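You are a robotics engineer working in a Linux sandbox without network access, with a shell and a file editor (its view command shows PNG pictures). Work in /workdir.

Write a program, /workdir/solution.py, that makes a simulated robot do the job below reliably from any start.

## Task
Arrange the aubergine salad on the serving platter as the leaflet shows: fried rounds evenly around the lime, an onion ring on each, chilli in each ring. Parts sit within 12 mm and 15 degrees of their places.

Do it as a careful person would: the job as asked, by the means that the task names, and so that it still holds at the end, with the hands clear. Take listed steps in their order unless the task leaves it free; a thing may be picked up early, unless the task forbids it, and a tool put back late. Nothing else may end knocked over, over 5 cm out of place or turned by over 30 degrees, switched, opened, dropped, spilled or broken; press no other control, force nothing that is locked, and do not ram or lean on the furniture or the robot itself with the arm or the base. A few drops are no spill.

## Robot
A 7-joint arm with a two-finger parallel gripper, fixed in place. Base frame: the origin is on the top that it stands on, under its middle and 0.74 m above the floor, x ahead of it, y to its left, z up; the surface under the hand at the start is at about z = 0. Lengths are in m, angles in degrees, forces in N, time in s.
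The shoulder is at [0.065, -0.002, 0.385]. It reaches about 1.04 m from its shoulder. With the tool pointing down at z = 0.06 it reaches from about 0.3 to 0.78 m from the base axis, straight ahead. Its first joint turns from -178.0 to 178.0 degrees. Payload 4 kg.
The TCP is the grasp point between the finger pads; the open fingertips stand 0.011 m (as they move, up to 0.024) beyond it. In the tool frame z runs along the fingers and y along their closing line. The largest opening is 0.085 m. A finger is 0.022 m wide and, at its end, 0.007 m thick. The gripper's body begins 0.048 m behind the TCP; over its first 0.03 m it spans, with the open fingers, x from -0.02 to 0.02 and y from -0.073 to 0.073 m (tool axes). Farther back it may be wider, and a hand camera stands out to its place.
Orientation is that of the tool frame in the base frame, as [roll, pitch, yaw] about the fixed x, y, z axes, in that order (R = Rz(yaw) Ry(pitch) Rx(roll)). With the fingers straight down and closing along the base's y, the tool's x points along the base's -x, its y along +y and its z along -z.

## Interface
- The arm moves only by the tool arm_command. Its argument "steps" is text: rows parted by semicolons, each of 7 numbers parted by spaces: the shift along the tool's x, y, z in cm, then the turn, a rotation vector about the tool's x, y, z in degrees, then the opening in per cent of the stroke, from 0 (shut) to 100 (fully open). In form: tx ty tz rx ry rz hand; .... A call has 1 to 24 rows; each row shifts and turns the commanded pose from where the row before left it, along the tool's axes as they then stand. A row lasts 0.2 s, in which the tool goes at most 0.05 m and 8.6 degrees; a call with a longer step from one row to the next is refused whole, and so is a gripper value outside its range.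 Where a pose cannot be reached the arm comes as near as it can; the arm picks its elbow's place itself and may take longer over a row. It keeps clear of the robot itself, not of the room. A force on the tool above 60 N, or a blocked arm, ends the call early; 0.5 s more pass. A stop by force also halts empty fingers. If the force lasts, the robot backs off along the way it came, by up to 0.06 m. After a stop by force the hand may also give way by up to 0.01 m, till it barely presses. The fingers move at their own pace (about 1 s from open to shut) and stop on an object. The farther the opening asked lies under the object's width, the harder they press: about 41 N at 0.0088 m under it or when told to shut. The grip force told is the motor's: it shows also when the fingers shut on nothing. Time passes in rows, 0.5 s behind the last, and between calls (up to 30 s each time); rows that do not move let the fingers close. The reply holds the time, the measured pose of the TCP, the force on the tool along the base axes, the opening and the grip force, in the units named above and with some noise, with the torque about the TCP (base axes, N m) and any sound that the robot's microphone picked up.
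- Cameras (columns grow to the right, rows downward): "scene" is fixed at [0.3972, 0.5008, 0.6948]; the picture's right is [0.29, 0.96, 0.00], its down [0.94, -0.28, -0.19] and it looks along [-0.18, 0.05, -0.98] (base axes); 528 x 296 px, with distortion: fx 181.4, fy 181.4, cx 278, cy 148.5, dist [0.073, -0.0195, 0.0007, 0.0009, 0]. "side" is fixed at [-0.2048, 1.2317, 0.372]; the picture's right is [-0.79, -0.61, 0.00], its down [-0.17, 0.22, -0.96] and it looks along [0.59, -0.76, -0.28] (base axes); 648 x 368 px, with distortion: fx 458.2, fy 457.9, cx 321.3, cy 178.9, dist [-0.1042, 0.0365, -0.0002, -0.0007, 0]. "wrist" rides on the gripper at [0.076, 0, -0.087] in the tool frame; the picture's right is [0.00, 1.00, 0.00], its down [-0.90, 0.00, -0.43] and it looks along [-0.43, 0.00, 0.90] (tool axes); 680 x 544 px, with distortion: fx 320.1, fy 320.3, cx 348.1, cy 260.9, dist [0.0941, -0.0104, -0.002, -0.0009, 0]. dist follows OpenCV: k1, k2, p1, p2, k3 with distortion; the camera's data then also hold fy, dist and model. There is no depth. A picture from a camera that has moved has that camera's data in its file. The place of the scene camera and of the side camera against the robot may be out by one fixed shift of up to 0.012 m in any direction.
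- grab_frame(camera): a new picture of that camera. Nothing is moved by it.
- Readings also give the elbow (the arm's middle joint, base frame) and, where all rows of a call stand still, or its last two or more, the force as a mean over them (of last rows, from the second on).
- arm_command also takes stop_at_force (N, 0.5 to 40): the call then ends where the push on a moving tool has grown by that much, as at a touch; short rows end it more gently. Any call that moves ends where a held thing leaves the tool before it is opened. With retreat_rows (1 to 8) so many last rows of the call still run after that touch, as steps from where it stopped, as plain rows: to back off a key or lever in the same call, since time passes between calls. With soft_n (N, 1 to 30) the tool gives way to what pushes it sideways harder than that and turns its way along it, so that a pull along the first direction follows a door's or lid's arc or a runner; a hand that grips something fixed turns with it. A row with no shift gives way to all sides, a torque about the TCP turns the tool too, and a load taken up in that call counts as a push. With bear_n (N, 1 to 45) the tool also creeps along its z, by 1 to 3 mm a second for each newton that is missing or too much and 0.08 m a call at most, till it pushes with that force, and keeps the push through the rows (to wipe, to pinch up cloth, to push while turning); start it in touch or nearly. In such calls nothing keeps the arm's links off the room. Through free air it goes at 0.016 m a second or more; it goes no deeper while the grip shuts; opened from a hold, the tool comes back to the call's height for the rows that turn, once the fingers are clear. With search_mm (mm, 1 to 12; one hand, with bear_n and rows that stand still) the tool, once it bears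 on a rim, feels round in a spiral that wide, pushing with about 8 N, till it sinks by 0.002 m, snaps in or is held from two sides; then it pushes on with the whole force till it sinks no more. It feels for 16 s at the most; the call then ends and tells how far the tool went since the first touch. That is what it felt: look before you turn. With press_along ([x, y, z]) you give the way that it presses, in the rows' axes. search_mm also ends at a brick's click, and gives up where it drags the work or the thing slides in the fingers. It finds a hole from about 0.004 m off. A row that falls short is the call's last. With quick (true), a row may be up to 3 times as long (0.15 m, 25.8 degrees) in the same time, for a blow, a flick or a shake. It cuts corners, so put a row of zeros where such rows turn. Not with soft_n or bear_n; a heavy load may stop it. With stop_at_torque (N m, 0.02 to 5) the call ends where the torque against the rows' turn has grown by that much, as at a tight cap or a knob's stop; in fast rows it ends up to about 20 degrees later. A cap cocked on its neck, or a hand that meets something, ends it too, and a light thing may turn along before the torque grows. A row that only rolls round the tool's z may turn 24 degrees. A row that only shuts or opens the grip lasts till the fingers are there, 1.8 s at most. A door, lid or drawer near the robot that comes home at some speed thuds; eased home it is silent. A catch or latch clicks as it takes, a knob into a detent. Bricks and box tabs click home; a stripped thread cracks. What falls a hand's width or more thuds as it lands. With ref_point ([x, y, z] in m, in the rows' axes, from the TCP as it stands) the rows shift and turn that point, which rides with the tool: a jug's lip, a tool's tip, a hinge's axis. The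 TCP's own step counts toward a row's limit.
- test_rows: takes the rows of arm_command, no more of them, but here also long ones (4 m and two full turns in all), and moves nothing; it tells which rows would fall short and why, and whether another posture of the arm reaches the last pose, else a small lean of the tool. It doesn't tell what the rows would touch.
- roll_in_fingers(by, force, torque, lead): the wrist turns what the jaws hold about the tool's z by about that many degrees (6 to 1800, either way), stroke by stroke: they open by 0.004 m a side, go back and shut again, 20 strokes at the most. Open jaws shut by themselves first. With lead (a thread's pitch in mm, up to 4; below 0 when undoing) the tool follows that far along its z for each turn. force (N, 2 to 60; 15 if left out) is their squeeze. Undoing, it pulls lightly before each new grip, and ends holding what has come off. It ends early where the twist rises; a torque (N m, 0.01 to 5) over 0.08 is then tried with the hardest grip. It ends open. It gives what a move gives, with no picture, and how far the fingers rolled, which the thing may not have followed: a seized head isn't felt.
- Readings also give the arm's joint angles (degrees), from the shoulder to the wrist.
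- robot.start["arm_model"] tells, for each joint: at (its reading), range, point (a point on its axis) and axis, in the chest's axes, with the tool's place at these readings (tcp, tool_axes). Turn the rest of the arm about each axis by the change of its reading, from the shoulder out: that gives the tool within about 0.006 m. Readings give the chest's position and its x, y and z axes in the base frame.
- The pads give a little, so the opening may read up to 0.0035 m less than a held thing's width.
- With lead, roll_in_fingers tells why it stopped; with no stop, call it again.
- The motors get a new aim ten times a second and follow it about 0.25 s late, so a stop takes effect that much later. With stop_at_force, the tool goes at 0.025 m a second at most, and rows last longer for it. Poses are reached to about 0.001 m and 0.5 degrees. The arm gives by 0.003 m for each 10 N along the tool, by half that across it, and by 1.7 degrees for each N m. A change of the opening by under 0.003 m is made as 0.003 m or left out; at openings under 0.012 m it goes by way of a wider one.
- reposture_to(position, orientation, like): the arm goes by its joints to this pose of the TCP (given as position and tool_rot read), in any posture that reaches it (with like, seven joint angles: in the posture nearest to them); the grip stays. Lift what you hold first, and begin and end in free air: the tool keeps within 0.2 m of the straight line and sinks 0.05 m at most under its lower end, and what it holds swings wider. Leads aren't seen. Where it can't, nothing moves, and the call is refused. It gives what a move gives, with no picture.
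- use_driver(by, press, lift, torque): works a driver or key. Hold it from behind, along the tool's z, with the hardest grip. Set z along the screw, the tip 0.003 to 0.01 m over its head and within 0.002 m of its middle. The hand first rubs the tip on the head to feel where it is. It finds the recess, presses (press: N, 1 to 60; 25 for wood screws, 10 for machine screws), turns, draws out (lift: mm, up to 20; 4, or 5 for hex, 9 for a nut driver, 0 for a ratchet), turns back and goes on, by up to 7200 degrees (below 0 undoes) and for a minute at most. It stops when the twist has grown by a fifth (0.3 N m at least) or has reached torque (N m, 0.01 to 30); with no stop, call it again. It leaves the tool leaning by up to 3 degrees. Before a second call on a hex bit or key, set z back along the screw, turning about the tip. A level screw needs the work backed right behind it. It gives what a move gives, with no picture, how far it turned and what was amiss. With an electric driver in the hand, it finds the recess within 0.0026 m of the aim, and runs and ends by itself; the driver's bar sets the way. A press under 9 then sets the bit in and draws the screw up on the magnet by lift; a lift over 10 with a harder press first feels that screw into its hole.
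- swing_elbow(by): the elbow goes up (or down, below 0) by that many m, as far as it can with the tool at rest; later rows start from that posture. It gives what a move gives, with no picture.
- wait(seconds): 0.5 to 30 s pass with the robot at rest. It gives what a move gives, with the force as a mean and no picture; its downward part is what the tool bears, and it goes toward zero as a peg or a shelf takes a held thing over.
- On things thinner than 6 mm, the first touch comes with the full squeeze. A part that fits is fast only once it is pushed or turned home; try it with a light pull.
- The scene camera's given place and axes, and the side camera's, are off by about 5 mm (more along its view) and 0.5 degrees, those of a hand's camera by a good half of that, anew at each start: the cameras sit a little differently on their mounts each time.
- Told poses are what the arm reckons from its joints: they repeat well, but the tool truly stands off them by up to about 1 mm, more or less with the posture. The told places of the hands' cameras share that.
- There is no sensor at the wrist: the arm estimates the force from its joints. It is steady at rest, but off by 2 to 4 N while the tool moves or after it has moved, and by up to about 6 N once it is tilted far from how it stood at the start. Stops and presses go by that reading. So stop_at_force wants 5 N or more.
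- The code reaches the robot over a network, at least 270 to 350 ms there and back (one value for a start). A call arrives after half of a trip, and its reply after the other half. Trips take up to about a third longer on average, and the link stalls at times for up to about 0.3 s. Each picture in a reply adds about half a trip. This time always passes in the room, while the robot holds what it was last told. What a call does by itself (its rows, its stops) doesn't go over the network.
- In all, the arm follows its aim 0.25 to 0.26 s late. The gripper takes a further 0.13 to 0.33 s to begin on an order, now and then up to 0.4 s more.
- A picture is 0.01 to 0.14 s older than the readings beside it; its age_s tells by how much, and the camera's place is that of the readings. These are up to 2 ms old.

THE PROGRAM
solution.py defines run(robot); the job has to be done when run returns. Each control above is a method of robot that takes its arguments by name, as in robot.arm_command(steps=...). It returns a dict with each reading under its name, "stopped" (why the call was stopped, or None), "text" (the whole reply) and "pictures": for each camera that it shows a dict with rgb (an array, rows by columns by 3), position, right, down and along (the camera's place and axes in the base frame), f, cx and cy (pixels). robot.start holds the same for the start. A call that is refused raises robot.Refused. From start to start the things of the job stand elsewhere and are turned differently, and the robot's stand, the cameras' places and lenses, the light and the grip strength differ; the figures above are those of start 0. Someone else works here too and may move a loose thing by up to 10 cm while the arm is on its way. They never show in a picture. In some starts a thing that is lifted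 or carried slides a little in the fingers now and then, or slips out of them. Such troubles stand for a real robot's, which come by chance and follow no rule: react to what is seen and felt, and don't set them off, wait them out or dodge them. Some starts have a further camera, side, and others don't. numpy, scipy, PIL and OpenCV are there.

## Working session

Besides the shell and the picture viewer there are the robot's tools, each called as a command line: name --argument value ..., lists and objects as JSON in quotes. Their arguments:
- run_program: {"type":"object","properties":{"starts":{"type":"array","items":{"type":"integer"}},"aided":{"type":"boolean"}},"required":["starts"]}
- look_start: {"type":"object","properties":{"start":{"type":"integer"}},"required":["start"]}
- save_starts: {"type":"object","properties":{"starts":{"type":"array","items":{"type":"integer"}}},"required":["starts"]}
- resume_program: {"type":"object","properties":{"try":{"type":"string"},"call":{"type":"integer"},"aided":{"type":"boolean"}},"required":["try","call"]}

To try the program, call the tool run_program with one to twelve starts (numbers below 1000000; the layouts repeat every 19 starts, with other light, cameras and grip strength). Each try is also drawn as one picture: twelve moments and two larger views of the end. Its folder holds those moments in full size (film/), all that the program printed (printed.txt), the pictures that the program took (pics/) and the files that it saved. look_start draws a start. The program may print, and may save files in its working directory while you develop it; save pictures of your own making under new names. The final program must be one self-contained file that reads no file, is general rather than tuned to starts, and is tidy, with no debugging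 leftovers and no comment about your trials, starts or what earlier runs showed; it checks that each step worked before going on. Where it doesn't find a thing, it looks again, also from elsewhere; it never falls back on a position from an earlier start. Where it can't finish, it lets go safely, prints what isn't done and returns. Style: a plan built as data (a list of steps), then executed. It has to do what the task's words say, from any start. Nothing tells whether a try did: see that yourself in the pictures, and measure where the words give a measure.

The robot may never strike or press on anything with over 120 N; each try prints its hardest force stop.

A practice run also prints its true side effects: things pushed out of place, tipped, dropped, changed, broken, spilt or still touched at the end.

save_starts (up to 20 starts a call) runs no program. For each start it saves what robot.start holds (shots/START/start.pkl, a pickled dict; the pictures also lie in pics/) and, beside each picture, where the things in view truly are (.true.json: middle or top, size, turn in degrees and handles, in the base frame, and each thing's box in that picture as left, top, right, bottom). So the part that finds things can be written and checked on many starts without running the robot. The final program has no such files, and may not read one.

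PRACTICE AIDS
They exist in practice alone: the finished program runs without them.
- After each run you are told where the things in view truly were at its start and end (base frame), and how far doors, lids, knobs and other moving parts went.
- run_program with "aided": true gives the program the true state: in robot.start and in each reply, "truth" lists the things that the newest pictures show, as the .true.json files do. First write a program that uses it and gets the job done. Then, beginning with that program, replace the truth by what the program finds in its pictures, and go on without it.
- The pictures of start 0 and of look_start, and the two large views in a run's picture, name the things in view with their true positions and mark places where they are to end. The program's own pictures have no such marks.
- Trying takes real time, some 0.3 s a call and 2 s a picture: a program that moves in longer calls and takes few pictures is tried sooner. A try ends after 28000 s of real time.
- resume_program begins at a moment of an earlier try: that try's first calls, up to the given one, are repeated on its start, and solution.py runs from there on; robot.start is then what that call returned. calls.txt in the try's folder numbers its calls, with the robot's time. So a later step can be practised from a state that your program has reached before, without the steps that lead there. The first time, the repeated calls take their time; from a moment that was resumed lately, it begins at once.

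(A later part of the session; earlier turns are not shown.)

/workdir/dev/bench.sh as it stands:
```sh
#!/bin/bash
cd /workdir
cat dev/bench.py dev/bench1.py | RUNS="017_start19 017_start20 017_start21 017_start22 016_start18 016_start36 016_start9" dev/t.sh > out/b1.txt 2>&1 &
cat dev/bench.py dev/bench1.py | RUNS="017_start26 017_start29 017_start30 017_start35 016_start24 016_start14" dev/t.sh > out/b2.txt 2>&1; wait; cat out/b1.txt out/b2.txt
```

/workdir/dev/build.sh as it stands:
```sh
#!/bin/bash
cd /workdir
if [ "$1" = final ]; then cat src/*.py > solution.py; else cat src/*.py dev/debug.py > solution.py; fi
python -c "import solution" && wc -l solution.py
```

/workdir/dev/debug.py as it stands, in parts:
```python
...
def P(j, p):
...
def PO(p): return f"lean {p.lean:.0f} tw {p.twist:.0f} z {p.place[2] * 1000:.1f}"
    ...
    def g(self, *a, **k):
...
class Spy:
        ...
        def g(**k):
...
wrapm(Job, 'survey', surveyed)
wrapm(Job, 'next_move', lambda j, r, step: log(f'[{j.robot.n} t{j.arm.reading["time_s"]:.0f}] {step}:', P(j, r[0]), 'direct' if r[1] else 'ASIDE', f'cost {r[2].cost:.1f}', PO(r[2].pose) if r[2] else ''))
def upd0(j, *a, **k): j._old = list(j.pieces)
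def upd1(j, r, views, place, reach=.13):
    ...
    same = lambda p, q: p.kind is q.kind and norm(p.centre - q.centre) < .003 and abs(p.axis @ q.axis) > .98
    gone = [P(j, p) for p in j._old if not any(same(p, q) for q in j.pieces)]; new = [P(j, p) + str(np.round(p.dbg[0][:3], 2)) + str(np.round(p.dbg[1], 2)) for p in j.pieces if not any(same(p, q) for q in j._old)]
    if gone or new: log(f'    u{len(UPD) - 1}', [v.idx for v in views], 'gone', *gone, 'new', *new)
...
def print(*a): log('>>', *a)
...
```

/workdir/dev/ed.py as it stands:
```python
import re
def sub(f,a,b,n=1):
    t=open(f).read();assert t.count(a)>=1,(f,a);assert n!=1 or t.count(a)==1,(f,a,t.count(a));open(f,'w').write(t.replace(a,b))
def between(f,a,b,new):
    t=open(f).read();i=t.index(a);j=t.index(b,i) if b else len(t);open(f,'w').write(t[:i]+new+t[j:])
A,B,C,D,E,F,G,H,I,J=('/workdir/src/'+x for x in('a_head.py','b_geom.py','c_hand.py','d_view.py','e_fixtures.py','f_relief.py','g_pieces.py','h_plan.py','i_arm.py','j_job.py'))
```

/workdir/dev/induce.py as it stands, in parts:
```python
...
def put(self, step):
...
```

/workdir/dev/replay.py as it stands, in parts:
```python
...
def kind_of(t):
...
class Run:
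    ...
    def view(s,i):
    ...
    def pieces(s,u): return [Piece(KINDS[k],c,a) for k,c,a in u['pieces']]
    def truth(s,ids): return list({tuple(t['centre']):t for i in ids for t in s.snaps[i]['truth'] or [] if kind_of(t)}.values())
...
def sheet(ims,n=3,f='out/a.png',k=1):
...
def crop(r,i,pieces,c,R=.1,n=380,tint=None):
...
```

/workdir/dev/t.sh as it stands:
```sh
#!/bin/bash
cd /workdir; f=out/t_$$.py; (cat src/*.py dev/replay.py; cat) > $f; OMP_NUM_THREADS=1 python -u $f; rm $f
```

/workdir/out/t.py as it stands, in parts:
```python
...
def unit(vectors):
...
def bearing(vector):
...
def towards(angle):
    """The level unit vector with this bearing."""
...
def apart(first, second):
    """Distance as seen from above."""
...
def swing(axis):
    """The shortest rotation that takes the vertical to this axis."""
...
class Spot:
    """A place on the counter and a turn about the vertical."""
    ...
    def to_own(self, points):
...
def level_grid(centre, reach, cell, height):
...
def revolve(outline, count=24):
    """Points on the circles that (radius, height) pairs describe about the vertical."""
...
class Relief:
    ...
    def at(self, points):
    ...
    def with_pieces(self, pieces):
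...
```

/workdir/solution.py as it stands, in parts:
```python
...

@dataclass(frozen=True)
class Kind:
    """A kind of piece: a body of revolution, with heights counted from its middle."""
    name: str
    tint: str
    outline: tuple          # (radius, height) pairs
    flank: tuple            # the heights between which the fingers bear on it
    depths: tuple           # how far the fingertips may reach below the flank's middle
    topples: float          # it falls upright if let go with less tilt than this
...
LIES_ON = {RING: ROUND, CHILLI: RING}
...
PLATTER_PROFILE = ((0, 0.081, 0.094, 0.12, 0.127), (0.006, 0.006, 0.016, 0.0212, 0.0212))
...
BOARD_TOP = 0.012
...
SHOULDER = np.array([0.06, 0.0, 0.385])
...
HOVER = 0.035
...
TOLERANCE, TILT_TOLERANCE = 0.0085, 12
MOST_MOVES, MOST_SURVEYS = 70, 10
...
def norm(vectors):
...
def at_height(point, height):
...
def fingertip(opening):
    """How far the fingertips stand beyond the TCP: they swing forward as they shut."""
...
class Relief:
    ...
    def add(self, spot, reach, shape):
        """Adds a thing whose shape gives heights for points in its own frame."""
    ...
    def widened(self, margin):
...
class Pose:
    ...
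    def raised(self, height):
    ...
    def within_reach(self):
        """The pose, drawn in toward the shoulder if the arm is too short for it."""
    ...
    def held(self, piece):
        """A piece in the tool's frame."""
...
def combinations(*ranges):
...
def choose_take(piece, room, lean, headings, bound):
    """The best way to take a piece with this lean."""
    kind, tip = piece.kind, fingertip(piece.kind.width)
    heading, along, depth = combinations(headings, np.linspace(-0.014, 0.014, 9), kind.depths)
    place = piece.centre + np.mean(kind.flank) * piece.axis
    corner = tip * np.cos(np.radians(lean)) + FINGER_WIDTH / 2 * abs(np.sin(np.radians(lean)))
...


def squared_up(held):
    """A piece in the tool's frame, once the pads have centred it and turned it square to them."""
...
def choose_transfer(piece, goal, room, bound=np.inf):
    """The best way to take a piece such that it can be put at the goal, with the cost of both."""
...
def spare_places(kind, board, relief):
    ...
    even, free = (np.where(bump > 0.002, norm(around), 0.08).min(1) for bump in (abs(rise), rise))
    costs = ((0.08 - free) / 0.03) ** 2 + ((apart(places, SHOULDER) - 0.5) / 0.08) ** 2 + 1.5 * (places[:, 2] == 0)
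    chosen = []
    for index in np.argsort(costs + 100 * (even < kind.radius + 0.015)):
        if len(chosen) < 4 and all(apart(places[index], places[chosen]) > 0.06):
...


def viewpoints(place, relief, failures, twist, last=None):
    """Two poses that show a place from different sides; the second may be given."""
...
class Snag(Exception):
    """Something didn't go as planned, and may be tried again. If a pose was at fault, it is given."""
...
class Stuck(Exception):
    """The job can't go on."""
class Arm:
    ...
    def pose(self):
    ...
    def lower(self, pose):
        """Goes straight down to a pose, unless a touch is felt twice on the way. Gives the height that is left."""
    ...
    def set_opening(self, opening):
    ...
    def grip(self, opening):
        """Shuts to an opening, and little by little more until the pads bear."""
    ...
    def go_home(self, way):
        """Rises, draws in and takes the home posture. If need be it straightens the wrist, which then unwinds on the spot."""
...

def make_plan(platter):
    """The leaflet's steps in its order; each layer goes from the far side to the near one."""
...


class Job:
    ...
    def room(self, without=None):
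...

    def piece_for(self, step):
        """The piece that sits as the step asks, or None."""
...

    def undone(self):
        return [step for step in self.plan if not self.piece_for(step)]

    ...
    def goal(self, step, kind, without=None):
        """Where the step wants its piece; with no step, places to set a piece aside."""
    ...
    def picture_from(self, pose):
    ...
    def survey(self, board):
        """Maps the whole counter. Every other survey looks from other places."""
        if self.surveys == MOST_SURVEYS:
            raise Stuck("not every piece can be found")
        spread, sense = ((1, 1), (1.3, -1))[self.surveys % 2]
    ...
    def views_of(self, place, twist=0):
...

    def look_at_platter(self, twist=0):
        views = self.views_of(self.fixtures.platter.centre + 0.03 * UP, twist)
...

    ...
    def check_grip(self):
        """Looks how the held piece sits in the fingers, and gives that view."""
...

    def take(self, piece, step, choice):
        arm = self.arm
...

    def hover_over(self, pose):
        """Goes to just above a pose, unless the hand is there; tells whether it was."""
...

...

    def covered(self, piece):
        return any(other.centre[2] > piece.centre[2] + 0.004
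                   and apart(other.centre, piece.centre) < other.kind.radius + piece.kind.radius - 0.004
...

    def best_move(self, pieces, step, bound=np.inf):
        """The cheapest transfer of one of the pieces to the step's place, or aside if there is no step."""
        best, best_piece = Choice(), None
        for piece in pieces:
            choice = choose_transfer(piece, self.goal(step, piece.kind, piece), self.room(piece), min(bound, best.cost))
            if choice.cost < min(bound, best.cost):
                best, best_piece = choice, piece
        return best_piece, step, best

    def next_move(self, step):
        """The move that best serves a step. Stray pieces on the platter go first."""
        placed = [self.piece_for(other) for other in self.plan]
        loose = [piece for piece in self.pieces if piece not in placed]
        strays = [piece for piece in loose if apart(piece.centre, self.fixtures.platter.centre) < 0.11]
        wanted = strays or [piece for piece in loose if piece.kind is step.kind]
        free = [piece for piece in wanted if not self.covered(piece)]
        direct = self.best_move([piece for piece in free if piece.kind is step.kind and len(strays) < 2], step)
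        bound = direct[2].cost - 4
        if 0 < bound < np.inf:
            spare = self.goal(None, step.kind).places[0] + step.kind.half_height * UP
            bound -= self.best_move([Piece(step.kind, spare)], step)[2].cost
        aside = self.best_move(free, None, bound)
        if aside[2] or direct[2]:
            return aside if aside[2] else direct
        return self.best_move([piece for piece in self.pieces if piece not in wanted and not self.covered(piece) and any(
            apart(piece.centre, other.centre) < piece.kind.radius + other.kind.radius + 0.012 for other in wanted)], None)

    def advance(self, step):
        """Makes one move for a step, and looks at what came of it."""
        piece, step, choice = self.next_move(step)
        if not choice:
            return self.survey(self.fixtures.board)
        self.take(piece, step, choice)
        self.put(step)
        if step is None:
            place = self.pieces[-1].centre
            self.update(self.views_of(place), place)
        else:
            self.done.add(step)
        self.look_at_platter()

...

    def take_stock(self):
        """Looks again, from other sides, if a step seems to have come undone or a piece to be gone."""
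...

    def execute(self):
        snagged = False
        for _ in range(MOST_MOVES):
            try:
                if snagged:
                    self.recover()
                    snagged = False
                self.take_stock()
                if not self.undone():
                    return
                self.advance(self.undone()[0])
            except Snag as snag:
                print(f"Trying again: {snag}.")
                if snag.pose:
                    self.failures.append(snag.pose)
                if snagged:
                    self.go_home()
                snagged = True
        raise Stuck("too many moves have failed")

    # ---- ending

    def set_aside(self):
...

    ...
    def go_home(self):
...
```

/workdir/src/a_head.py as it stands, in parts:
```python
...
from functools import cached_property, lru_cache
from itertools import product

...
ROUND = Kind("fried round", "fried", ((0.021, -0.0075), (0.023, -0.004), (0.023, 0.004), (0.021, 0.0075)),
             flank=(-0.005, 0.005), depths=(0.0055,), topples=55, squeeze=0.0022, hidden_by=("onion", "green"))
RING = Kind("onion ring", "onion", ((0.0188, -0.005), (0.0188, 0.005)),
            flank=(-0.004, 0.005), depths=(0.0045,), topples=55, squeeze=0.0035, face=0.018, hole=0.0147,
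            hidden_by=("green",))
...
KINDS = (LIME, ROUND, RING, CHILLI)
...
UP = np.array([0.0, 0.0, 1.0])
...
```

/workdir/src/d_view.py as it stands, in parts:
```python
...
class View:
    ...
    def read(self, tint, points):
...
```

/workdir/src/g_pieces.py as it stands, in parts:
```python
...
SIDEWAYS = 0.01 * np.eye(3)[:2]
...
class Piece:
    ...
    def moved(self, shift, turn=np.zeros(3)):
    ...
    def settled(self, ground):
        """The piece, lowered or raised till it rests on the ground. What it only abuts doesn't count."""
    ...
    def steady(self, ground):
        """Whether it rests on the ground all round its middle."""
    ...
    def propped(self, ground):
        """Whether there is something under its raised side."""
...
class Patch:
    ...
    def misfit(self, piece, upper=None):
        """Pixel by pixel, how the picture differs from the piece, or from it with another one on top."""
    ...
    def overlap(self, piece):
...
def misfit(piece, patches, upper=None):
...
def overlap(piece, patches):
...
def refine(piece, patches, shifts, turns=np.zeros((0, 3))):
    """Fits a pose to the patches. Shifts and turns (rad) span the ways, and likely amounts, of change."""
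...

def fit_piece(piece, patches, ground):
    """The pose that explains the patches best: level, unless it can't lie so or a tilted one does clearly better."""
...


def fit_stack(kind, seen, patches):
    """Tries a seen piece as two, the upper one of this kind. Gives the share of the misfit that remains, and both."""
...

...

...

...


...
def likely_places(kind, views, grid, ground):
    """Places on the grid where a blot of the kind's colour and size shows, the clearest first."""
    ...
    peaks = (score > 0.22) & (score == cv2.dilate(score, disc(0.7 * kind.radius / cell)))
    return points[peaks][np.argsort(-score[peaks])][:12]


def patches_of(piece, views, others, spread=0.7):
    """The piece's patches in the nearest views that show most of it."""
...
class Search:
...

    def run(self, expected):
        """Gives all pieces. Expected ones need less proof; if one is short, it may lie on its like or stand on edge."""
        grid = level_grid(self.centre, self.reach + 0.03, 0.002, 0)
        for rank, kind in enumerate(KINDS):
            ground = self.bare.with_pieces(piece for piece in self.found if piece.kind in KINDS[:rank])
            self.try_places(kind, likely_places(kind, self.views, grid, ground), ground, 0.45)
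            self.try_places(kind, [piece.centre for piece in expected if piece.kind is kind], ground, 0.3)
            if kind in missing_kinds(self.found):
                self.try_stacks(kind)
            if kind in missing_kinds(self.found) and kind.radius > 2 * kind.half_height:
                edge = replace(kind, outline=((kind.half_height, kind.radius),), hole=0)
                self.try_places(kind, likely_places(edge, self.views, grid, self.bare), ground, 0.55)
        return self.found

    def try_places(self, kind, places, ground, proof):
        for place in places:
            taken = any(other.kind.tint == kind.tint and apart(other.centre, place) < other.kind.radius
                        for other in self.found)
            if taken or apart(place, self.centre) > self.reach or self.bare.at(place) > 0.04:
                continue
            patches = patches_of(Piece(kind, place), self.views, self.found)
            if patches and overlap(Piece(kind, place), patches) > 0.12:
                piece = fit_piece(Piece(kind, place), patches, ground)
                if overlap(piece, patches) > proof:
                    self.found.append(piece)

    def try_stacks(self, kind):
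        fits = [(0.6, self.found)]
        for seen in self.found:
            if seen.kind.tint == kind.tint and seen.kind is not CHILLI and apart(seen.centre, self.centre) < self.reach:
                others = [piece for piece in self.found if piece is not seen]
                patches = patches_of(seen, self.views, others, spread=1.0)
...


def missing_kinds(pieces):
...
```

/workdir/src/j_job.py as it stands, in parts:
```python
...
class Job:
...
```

```bash
cd /workdir && cat dev/bench1.py; cat dev/bench.py - <<'E' | dev/t.sh
for d in ['017_start29','017_start30','017_start20','017_start19']:
    r=Run(d);last=None
    for n,u in enumerate(r.upd):
        T=r.truth(u['views']);o=[(t['name'][:9],t['tilt'],np.round(1000*Spot(*u['fix'][1]).to_own(np.array(t['centre']))).astype(int).tolist()) for t in T if 8<t['tilt']<172 and apart(np.array(t['centre']),u['fix'][1][0])<.14]
        if o!=last and o: print(d,n,u['views'][:2],o)
        if o: last=o
E
```

```text
runs=os.environ['RUNS'].split();N=0;B=0;EE=[];line={}
for r,n,u,T in cases(runs):
    views=[r.view(i) for i in u['views']]
    j=Job(type('R',(),dict(start={}))());j.fixtures=r.fix(u);j.bare=j.fixtures.relief();j.plan=make_plan(j.fixtures.platter)
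    j.pieces=r.pieces(u)
    if not os.environ.get('OLD'):
        j.unfound=1;j.update(views,u['place'])
    out,E=compare(j.pieces,T,u['place'],u['reach'],views);EE+=E;N+=1;B+=bool(out)
    if out:line.setdefault(r.name,[]).append(f'u{n} '+','.join(out))
for k,v in line.items():print(k[4:],'; '.join(v)[:330])
print('cases',N,'bad',B,'mean',np.round(np.mean(EE)*1000,2),'cpu',round(time.process_time()))
017_start29 12 [41, 42] [('lime half', 28, [3, -4, 20]), ('fried aub', 28, [29, -23, 23])]
017_start29 15 [47, 48] [('lime half', 28, [3, -3, 20]), ('fried aub', 28, [30, -22, 23])]
017_start29 18 [53, 54] [('lime half', 27, [3, -3, 20]), ('fried aub', 27, [30, -22, 23])]
017_start29 34 [96, 97] [('red onion', 90, [21, 22, 24])]
017_start29 36 [100, 101] [('red onion', 90, [21, 23, 24])]
017_start29 38 [110, 111] [('red onion', 90, [21, 22, 24])]
017_start29 39 [118, 119] [('red onion', 90, [21, 23, 24])]
017_start29 40 [126, 127] [('red onion', 90, [21, 22, 24])]
017_start29 41 [134, 135] [('red onion', 90, [21, 23, 24])]
017_start29 42 [142, 143] [('red onion', 90, [21, 22, 24])]
017_start29 45 [166, 167] [('red onion', 90, [21, 23, 24])]
017_start30 52 [135, 136] [('red onion', 160, [-83, -30, 17])]
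017_start30 55 [141, 142] [('red onion', 163, [-80, -28, 16])]
017_start30 61 [153, 154] [('red onion', 165, [-77, -27, 16])]
017_start30 64 [159, 160] [('red onion', 166, [-76, -25, 15])]
017_start20 24 [72, 73] [('red onion', 25, [66, -26, 18])]
017_start19 12 [41, 42] [('fried aub', 33, [7, -41, 25])]
017_start19 15 [47, 48] [('fried aub', 31, [8, -43, 24])]
```

```bash
cd /workdir && cat dev/bench.py - <<'E' | dev/t.sh
r=Run('017_start29');ims=[]
for n in (34,36):
    u=r.upd[n];T=[t for t in r.truth(u['views']) if t['tilt']==90 and kind_of(t) is RING][0];c=np.array(T['centre']);print(T)
    for i in u['views']:
        ims+=[crop(r,i,[],c,.06,300),crop(r,i,[],c,.06,300,('onion','onion face','onion'))]
sheet(ims,4)
E
```

```text
{'name': 'red onion ring', 'centre': [0.855, 0.336, 0.024], 'size': [0.038, 0.037, 0.01], 'yaw': 140.0, 'tilt': 90, 'foot_top_z': [0.001, 0.048]}
{'name': 'red onion ring', 'centre': [0.855, 0.336, 0.024], 'size': [0.038, 0.037, 0.01], 'yaw': 140.0, 'tilt': 90, 'foot_top_z': [0.001, 0.048]}
```

View /workdir/out/a.png

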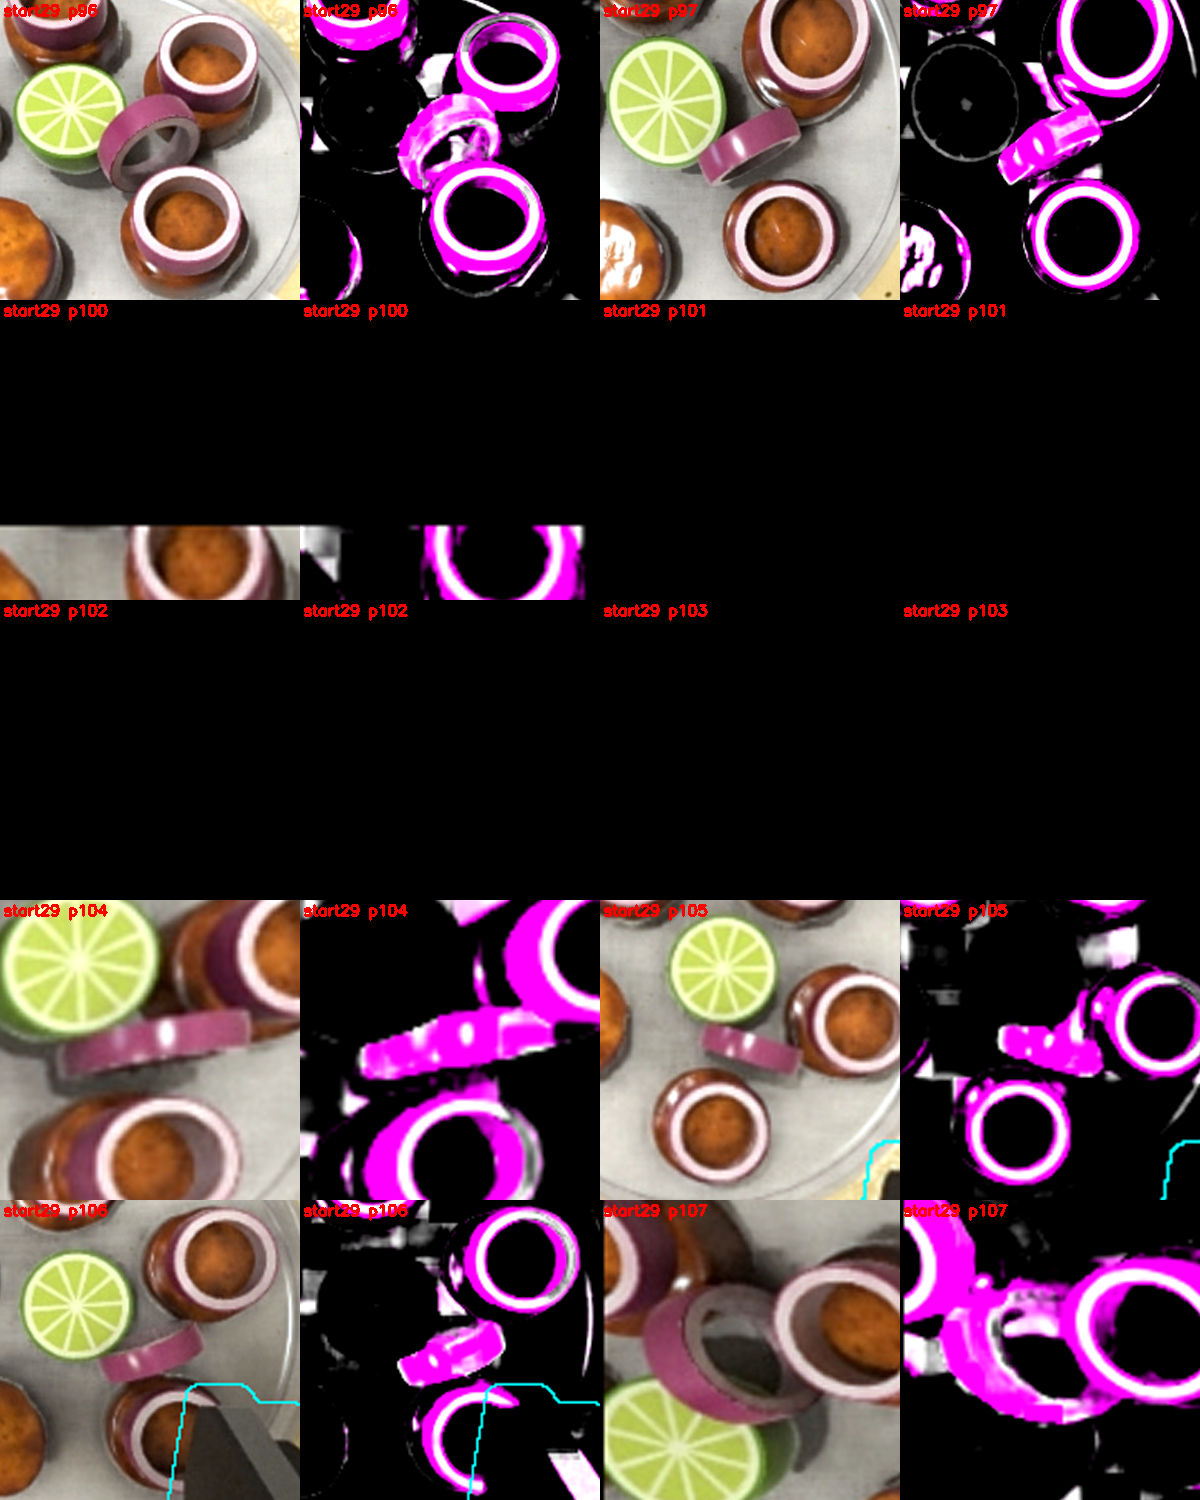

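```bash
cd /workdir && python - <<'E'
exec(open('dev/ed.py').read())
between(G,'def fit_piece(','def fit_stack(','''def fit_piece(guess, patches, ground):
    """The pose that explains the patches best: level, unless it can't lie so or a tilted one does clearly better."""
    kind = guess.kind
    level = refine(refine(Piece(kind, guess.centre), patches, SIDEWAYS).settled(ground), patches, SIDEWAYS)
    uneven = np.ptp(ground.at(level.centre + revolve([(kind.radius + 0.004, 0), (kind.radius / 2, 0)]))) > 0.003
    tilts = (20, 40, 65, 90) if uneven else (90,)
    if not kind.two_sided:
        tilts = (20, 50, 90, 170)
    sight = unit(sum(unit(patch.view.place - level.centre) for patch in patches))
    ways = np.arange(0.0, 360, 30)
    trials = [guess.moved(0, np.radians(way) * UP) for way in ways if guess.tilt > 80]
    for tilt, way in product(np.radians(tilts), ways):
        trial = level.moved(0, tilt * towards(way))
        trials.append(trial.moved(sight * (trial.settled(ground).centre - level.centre)[2] / sight[2]))
    fits = []
    for trial in sorted(trials, key=lambda trial: misfit(trial, patches))[:len(tilts)]:
        turns = swing(trial.axis).apply(np.eye(3)[:2]) if len(tilts) > 1 else UP[None]
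        fits.append(refine(trial, patches, np.diag([0.01, 0.01, 0.001]), 0.3 * turns))
    tilted = min(fits, key=lambda fit: misfit(fit, patches))
    doubt = 0 if tilted.tilt > 80 or tilted.propped(ground) else 0.08
    telling = kind.width * np.sin(np.radians(min(tilted.tilt, 90))) > 0.007
    share = 0.7 if level.steady(ground) else 1.1
    return tilted if telling and misfit(tilted, patches) + doubt < share * misfit(level, patches) else level


''')
sub(G,"    return points[peaks][np.argsort(-score[peaks])][:12]","    return points[peaks][np.argsort(-score[peaks])]")
between(G,'    def run(self, expected):','    def try_stacks(','''    def run(self, expected):
        """Gives all pieces. Expected ones need less proof; if one is short, it may lie on its like or stand on edge."""
        grid = level_grid(self.centre, self.reach + 0.03, 0.002, 0)
        for rank, kind in enumerate(KINDS):
            ground = self.bare.with_pieces(piece for piece in self.found if piece.kind in KINDS[:rank])
            self.try_guesses([Piece(kind, place) for place in likely_places(kind, self.views, grid, ground)], ground, 0.45)
            self.try_guesses([piece for piece in expected if piece.kind is kind], ground, 0.3)
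            if kind in missing_kinds(self.found):
                self.try_stacks(kind)
            if kind in missing_kinds(self.found) and kind in (ROUND, RING):
                top = replace(kind, outline=((kind.half_height, 1.8 * kind.radius),), hole=0)
                places = likely_places(top, self.views, grid, self.bare) - 0.8 * kind.radius * UP
                self.try_guesses([Piece(kind, place, towards(0.0)) for place in places], ground, 0.42)
        return self.found

    def is_open(self, guess):
        """Whether a piece could be at this place, and none of its colour has been found there."""
        return apart(guess.centre, self.centre) < self.reach and self.bare.at(guess.centre) < 0.04 and not any(
            other.kind.tint == guess.kind.tint and apart(other.centre, guess.centre) < other.kind.radius
            for other in self.found)

    def try_guesses(self, guesses, ground, proof):
        """Keeps the guesses that are borne out. For more pieces than the salad has, the proof has to be strong."""
        for guess in islice(filter(self.is_open, guesses), 12):
            patches = patches_of(guess, self.views, self.found)
            if patches and overlap(guess, patches) > 0.1:
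                piece = fit_piece(guess, patches, ground)
                if overlap(piece, patches) > (proof if piece.kind in missing_kinds(self.found) else 0.5):
                    self.found.append(piece)

''')
sub(G,"fits = [(0.6, self.found)]","fits = [(0.7, self.found)]")
sub(A,"from itertools import product","from itertools import islice, product")
E
time dev/bench.sh
```

```text
start19 u13 fried d5 dz-4 t37/33
start20 u7 fried d4 dz4 t21/24,MISS fried z7 t0
start21 u13 fried d10 dz-9 t0/27; u14 fried d10 dz-9 t0/27; u15 fried d10 dz-9 t0/27
start22 u9 fried d11 dz10 t37/5
start36 u11 fried d6 dz-6 t0/16; u36 MISS chill z7 t90
cases 74 bad 8 mean 1.62 cpu 270
start26 u28 fried d7 dz1 t0/0,fried d6 dz1 t0/0; u30 fried d6 dz1 t0/0,fried d6 dz1 t0/0; u31 fried d6 dz1 t0/0; u34 fried d6 dz1 t0/0,fried d6 dz1 t0/0
start29 u12 lime  d6 dz-3 t0/28,fried d6 dz6 t47/28; u13 lime  d4 dz-3 t0/28,fried d4 dz4 t46/28; u14 lime  d4 dz-3 t0/28,fried d5 dz5 t47/28; u18 lime  d6 dz-3 t0/27,fried d6 dz6 t47/27; u34 fried d8 dz2 t0/0,MISS onion z24 t90; u35 onion d16 dz15 t89/90
start35 u12 fried d7 dz1 t0/0,fried d4 dz4 t21/11
start24 u19 chill d2 dz1 t63/90
cases 74 bad 12 mean 1.78 cpu 363
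real	6m29.982s
user	10m28.753s
sys	0m5.056s
```

```bash
cd /workdir && python - <<'E'
exec(open('dev/ed.py').read())
sub(G,'''        """Keeps the guesses that are borne out. For more pieces than the salad has, the proof has to be strong."""\n''','')
sub(G,"> (proof if piece.kind in missing_kinds(self.found) else 0.5):","> proof:")
E
cat dev/bench.py - <<'E' | dev/t.sh
r=Run('017_start29');ims=[]
_f=fit_piece
def fit_piece(g,pa,gr):
    p=_f(g,pa,gr)
    if g.kind is RING and apart(g.centre,c)<.03: print('  guess',(g.centre-c)*1000,round(g.tilt),'->',(p.centre-c)*1000,round(p.tilt),round(bearing(p.axis)),round(overlap(p,pa),2),round(misfit(p,pa),2),len(pa),'true',min(round(misfit(Piece(RING,c,towards(a*1.)),pa),2) for a in range(0,180,10)))
    return p
for n in (34,35):
    u=r.upd[n];T=[t for t in r.truth(u['views']) if t['tilt']==90 and kind_of(t) is RING][0];c=np.array(T['centre']);print(n)
    views=[r.view(i) for i in u['views']]
    j=Job(type('R',(),dict(start={}))());j.fixtures=r.fix(u);j.bare=j.fixtures.relief();j.pieces=r.pieces(u);j.update(views,u['place'])
E
```

```text
34
  guess [ 4.8 17.7  8. ] 0 -> [ 4.23 17.85  8.  ] 0 0 0.25 1.03 2 true 0.65
35
  guess [ 11.22   8.65 -13.  ] 0 -> [8.46 8.67 8.91] 44 -24 0.37 0.97 2 true 0.59
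  guess [25.22  6.65  0.8 ] 90 -> [17.71  3.27  0.78] 89 124 0.31 0.77 2 true 0.44
  guess [ 5.22 -5.35  0.8 ] 90 -> [-1.65  2.6  15.46] 89 55 0.45 0.6 2 true 0.53
```

```bash
cd /workdir && python - <<'E'
exec(open('dev/ed.py').read())
sub(G,'''        turns = swing(trial.axis).apply(np.eye(3)[:2]) if len(tilts) > 1 else UP[None]
        fits.append(refine(trial, patches, np.diag([0.01, 0.01, 0.001]), 0.3 * turns))
''','''        if kind.two_sided and trial.tilt > 80:
            fits.append(refine(trial, patches, SIDEWAYS, 0.3 * UP[None]))
        else:
            fits.append(refine(trial, patches, np.diag([0.01, 0.01, 0.001]), 0.3 * swing(trial.axis).apply(np.eye(3)[:2])))
''')
E
cat dev/bench.py - <<'E' | dev/t.sh
r=Run('017_start29');ims=[]
_f=fit_piece
def fit_piece(g,pa,gr):
    p=_f(g,pa,gr)
    if g.kind is RING and apart(g.centre,c)<.03: print('  guess',(g.centre-c)*1000,round(g.tilt),'->',(p.centre-c)*1000,round(p.tilt),round(bearing(p.axis)),round(overlap(p,pa),2),round(misfit(p,pa),2),len(pa))
    return p
for n in (34,35,36):
    u=r.upd[n];T=[t for t in r.truth(u['views']) if t['tilt']==90 and kind_of(t) is RING][0];c=np.array(T['centre']);print(n)
    views=[r.view(i) for i in u['views']]
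    j=Job(type('R',(),dict(start={}))());j.fixtures=r.fix(u);j.bare=j.fixtures.relief();j.pieces=r.pieces(u);j.update(views,u['place'],u['reach'])
    print([k.name for k in missing_kinds(j.pieces)])
    top = replace(RING, outline=((.005, 1.8 * RING.radius),), hole=0);print([(1000*(p-c)).round() for p in likely_places(top,views,level_grid(c,.06,.002,0),j.bare) if apart(p,c)<.02])
E
```

```text
34
  guess [ 4.8 17.7  8. ] 0 -> [ 4.23 17.85  8.  ] 0 0 0.25 1.03 2
['onion ring']
[array([-12.,   8.,  16.]), array([ 8., -6., 16.]), array([ -8., -18.,  16.])]
35
  guess [ 11.22   8.65 -13.  ] 0 -> [8.46 8.67 8.91] 44 -24 0.37 0.97 2
  guess [25.22  6.65  0.8 ] 90 -> [17.99  3.38  0.8 ] 90 126 0.31 0.78 2
  guess [ 5.22 -5.35  0.8 ] 90 -> [-2.04  2.61 16.61] 90 -124 0.45 0.61 2
[]
[array([ 6., -4., 16.]), array([-12.,  10.,  16.])]
36
  guess [ 13.87   7.63 -13.  ] 0 -> [ 5.1   9.47 17.84] 67 66 0.29 0.97 4
  guess [-10.13   7.63   0.8 ] 90 -> [-1.82  3.06 12.72] 90 -123 0.4 0.69 4
['onion ring']
[array([-10.,   8.,  16.]), array([ 6., -4., 16.])]
```

```bash
cd /workdir && python - <<'E'
exec(open('dev/ed.py').read())
between(G,'def fit_piece(','def fit_stack(','''def tilted_trials(level, patches, ground):
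    """The few tilted poses, on the line of sight to a level piece, that look most like the patches."""
    kind = level.kind
    uneven = np.ptp(ground.at(level.centre + revolve([(kind.radius + 0.004, 0), (kind.radius / 2, 0)]))) > 0.003
    tilts = (20, 40, 65, 90) if uneven else (90,)
    if not kind.two_sided:
        tilts = (20, 50, 90, 170)
    sight = unit(sum(unit(patch.view.place - level.centre) for patch in patches))
    trials = [level.moved(0, tilt * towards(way)) for tilt, way in product(np.radians(tilts), np.arange(0.0, 360, 30))]
    trials = [trial.moved(sight * (trial.settled(ground).centre - level.centre)[2] / sight[2]) for trial in trials]
    return sorted(trials, key=lambda trial: misfit(trial, patches))[:len(tilts)]


def refine_tilted(piece, patches):
    if piece.kind.two_sided and piece.tilt > 80:
        return refine(piece, patches, SIDEWAYS, 0.3 * UP[None])
    return refine(piece, patches, np.diag([0.01, 0.01, 0.001]), 0.3 * swing(piece.axis).apply(np.eye(3)[:2]))


def fit_piece(guess, patches, ground):
    """The pose that explains the patches best: level, unless it can't lie so or a tilted one does clearly better."""
    level = refine(refine(Piece(guess.kind, guess.centre), patches, SIDEWAYS).settled(ground), patches, SIDEWAYS)
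    if guess.tilt > 80:
        trials = [guess.moved(0, turn * UP) for turn in np.radians(np.arange(0, 180, 45))]
    else:
        trials = tilted_trials(level, patches, ground)
    tilted = min((refine_tilted(trial, patches) for trial in trials), key=lambda fit: misfit(fit, patches))
    doubt = 0 if tilted.tilt > 80 or tilted.propped(ground) else 0.08
    telling = guess.kind.width * np.sin(np.radians(min(tilted.tilt, 90))) > 0.007
    share = 0.7 if level.steady(ground) else 1.1
    return tilted if telling and misfit(tilted, patches) + doubt < share * misfit(level, patches) else level


''')
sub(G,"for place in places], ground, 0.42)","for place in places], ground, 0.38, tries=40)")
sub(G,"def try_guesses(self, guesses, ground, proof):","def try_guesses(self, guesses, ground, proof, tries=12):")
sub(G,"guesses), 12):","guesses), tries):")
E
cat dev/bench.py - <<'E' | dev/t.sh
r=Run('017_start29');ims=[]
_f=fit_piece
def fit_piece(g,pa,gr):
    p=_f(g,pa,gr)
    if g.kind is RING and g.tilt>80 and (apart(g.centre,c)<.03 or overlap(p,pa)>.3): print('  guess',(g.centre-c)*1000,round(g.tilt),'->',(p.centre-c)*1000,round(p.tilt),round(bearing(p.axis)),round(overlap(p,pa),2),round(misfit(p,pa),2),len(pa))
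    return p
for n in (34,35,36):
    u=r.upd[n];T=[t for t in r.truth(u['views']) if t['tilt']==90 and kind_of(t) is RING][0];c=np.array(T['centre']);print(n)
    views=[r.view(i) for i in u['views']];t=time.time()
    j=Job(type('R',(),dict(start={}))());j.fixtures=r.fix(u);j.bare=j.fixtures.relief();j.pieces=r.pieces(u);j.update(views,u['place'],u['reach'])
    print([k.name for k in missing_kinds(j.pieces)],time.time()-t)
E
```

```text
34
  guess [-11.2   7.7   0.8] 90 -> [-1.54  4.32  0.8 ] 90 48 0.46 0.68 2
  guess [22.8  1.7  0.8] 90 -> [18.53  2.35  0.8 ] 90 140 0.32 0.38 2
[] 18.174426317214966
35
  guess [25.22  6.65  0.8 ] 90 -> [18.46  2.79  0.8 ] 90 133 0.33 0.77 2
  guess [ 5.22 -5.35  0.8 ] 90 -> [0.46 0.8  0.8 ] 90 51 0.51 0.49 2
[] 19.514609575271606
36
  guess [-618.13   89.63   -5.2 ] 90 -> [-623.26   93.7    -5.2 ] 90 50 0.3 0.57 1
  guess [-10.13   7.63   0.8 ] 90 -> [-0.37  1.21  0.8 ] 90 49 0.46 0.56 4
  guess [23.87 11.63  0.8 ] 90 -> [17.61 14.99  0.8 ] 90 53 0.12 0.54 4
[] 53.33336615562439
```

```bash
cd /workdir && python - <<'E'
exec(open('dev/ed.py').read())
sub(G,"ground, 0.38, tries=40)","ground, 0.42, tries=30)")
sub(G,"[piece for piece in expected if piece.kind is kind], ground, 0.3)","[Piece(kind, piece.centre) for piece in expected if piece.kind is kind], ground, 0.3)")
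# spare places
sub(H,'''    for index in np.argsort(costs + 100 * (even < kind.radius + 0.015)):''','''    for index in np.argsort(costs + 100 * (even < kind.radius + 0.015) + 1000 * ~(on_board | on_counter)):''')
sub(H,'''    costs = ((0.08 - free) / 0.03) ** 2 + ((apart(places, SHOULDER) - 0.5) / 0.08) ** 2 + 1.5 * (places[:, 2] == 0)
''','''    on_board, on_counter = np.isclose(places[:, 2], BOARD_TOP), places[:, 2] == 0
    costs = ((0.08 - free) / 0.03) ** 2 + ((apart(places, SHOULDER) - 0.5) / 0.08) ** 2 + 1.5 * on_counter
''')
# deeper after a failure
sub(H,'''    """The best way to take a piece with this lean."""
    kind, tip = piece.kind, fingertip(piece.kind.width)
    heading, along, depth = combinations(headings, np.linspace(-0.014, 0.014, 9), kind.depths)
''','''    """The best way to take a piece with this lean. Where a grip has failed before, the fingers go deeper."""
    kind, tip = piece.kind, fingertip(piece.kind.width)
    heading, along, depth = combinations(headings, np.linspace(-0.014, 0.014, 9), kind.depths)
    depth = depth + 0.003 * sum(norm(failure.place - piece.centre) < 0.035 for failure in room.failures[-3:])
''')
sub(J,'''def make_plan(platter):''','''@dataclass
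class Move(Choice):
    """A way to take a piece for a step, or, with no step, to set it aside."""
    piece: Piece = None
    step: Step = None


def make_plan(platter):''')
between(J,'    def piece_for(self, step):','    def undone(self):','''    def uppermost(self, piece):
        """The piece itself, or the top one of those that lie on it."""
        above = [other for other in self.pieces if other.centre[2] > piece.centre[2] + 0.004
                 and apart(other.centre, piece.centre) < other.kind.radius + piece.kind.radius - 0.004]
        return self.uppermost(max(above, key=lambda other: other.centre[2])) if above else piece

    def covered(self, piece):
        return self.uppermost(piece) is not piece

    def piece_for(self, step):
        """The piece that sits as the step asks, or None. A covered piece is seen less exactly."""
        seat = PLATTER_PROFILE[1][0]
        if step.kind in LIES_ON:
            if not self.piece_for(replace(step, kind=LIES_ON[step.kind])):
                return None
            seat += 2 * ROUND.half_height
        place = at_height(step.place(self.fixtures.platter), seat + step.kind.half_height)
        return next((piece for piece in self.pieces if piece.kind is step.kind and piece.tilt < TILT_TOLERANCE
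                     and norm(piece.centre - place) < TOLERANCE + 0.0025 * self.covered(piece)), None)

''')
between(J,'    def take(self, piece, step, choice):','    def hover_over(','''    def approach(self, move):
        """Looks closely at a move's piece on the way to it, and gives the move as planned anew from there."""
        hover, place = move.pose.raised(HOVER), move.piece.centre
        aside, _ = viewpoints(place, self.relief().widened(0.015), self.failures, hover.twist, hover)
        views = [self.picture_from(aside)]
        self.arm.set_opening(move.opening)
        views.append(self.picture_from(hover))
        self.update(views, place)
        piece = next((seen for seen in self.pieces if seen.kind is move.piece.kind and apart(seen.centre, place) < 0.006), None)
        if not piece or any(patch.overlap(piece) < 0.2 for patch in patches_of(piece, views[1:], ())):
            raise Snag("the piece isn't where it was", hover)
        move = self.best_move([piece], move.step) or self.best_move([piece], None)
        if not move or self.covered(piece):
            raise Snag("the piece can't be taken as planned", hover)
        return move

    def take(self, move):
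        arm, piece = self.arm, move.piece
        self.hover_over(move.pose)
        arm.set_opening(move.opening)
        reached = arm.lower(move.pose) < 0.003
        if reached:
            arm.grip(piece.kind.width - piece.kind.squeeze)
            self.pieces.remove(piece)
        if reached and arm.grips:
            self.held = squared_up(arm.pose.held(piece))
        else:
            arm.set_opening(move.opening)
        arm.move(move.pose.raised(HOVER).within_reach(), 0.008)
        if not self.holding:
            raise Snag("the piece didn't come up", move.pose)
        self.check_grip()

''')
between(J,'    def covered(self, piece):\n        return any(','    def take_stock(self):','''    def best_move(self, pieces, step, bound=np.inf):
        """The cheapest transfer of one of the pieces to the step's place, or aside if there is no step."""
        best = Move()
        for piece in pieces:
            choice = choose_transfer(piece, self.goal(step, piece.kind, piece), self.room(piece), bound)
            if choice.cost < bound:
                best, bound = Move(choice.cost, choice.pose, choice.opening, piece, step), choice.cost
        return best

    def clearing_move(self, wanted):
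        """A move that clears away what lies on the wanted pieces, or nearest to them."""
        gaps = {piece: min(apart(piece.centre, other.centre) - piece.kind.radius - other.kind.radius for other in wanted)
                for piece in self.pieces if wanted}
        tops = dict.fromkeys(self.uppermost(piece) for piece in sorted(gaps, key=gaps.get) if gaps[piece] < 0.045)
        return next(filter(None, (self.best_move([top], None) for top in tops if top not in wanted)), Move())

    def next_move(self, step):
        """The move that best serves a step: straight there or by way of the board. Strays on the platter go first."""
        placed = [self.piece_for(other) for other in self.plan]
        loose = [piece for piece in self.pieces if piece not in placed]
        strays = [piece for piece in loose if apart(piece.centre, self.fixtures.platter.centre) < 0.11]
        wanted = strays or [piece for piece in loose if piece.kind is step.kind]
        free = [piece for piece in wanted if not self.covered(piece)]
        direct = self.best_move([piece for piece in free if piece.kind is step.kind and len(strays) < 2], step)
        bound = direct.cost - 4
        if 0 < bound < np.inf:
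            spare = self.goal(None, step.kind).places[0] + step.kind.half_height * UP
            bound -= self.best_move([Piece(step.kind, spare)], step).cost
        return self.best_move(free, None, bound) or direct or self.clearing_move(wanted)

    def advance(self, step):
        """Makes one move for a step, and looks at what came of it."""
        move = self.next_move(step)
        if not move:
            return self.survey(self.fixtures.board)
        move = self.approach(move)
        self.take(move)
        self.put(move.step)
        if move.step:
            self.done.add(move.step)
        else:
            self.look_at(self.pieces[-1].centre)
        self.look_at_platter()

    def recover(self, snags):
        """Sets aside what is still held and looks at what may have changed; more widely after several snags."""
        place = at_height(self.arm.place, 0.02)
        if snags % 2 == 0:
            self.go_home()
        self.set_aside()
        self.held = None
        if snags % 4 == 0:
            self.survey(self.fixtures.board)
        self.look_at(place)
        self.look_at_platter()

''')
between(J,'    def execute(self):','    # ---- ending','''    def execute(self):
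        snags = 0
        for _ in range(MOST_MOVES):
            try:
                if snags:
                    self.recover(snags)
                self.take_stock()
                if not self.undone():
                    return
                self.advance(self.undone()[0])
                snags = 0
            except Snag as snag:
                print(f"Trying again: {snag}.")
                snags += 1
                if snag.pose:
                    self.failures.append(snag.pose)
        raise Stuck("too many moves have failed")

''')
sub(J,'''    def look_at_platter(self, twist=0):''','''    def look_at(self, place):
        self.update(self.views_of(place), place)

    def look_at_platter(self, twist=0):''')
sub(J,'raise Stuck("not every piece can be found")','raise Stuck("what is needed can\'t be found or taken")')
sub('dev/debug.py',"""P(j, r[0]), 'direct' if r[1] else 'ASIDE', f'cost {r[2].cost:.1f}', PO(r[2].pose) if r[2] else ''""","""P(j, r.piece), 'direct' if r.step else 'ASIDE', f'cost {r.cost:.1f}', PO(r.pose) if r else ''""")
sub('dev/debug.py',"""str(np.round(p.dbg[0][:3], 2)) + str(np.round(p.dbg[1], 2))""","""(str(np.round(p.dbg[0][:3], 2)) + str(np.round(p.dbg[1], 2)) if hasattr(p, 'dbg') else 'STACK')""")
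E
dev/build.sh && cat dev/induce.py >> solution.py && python -m pyflakes solution.py 2>&1 | head
```

```text
1758 solution.py
python3.13: No module named pyflakes
```

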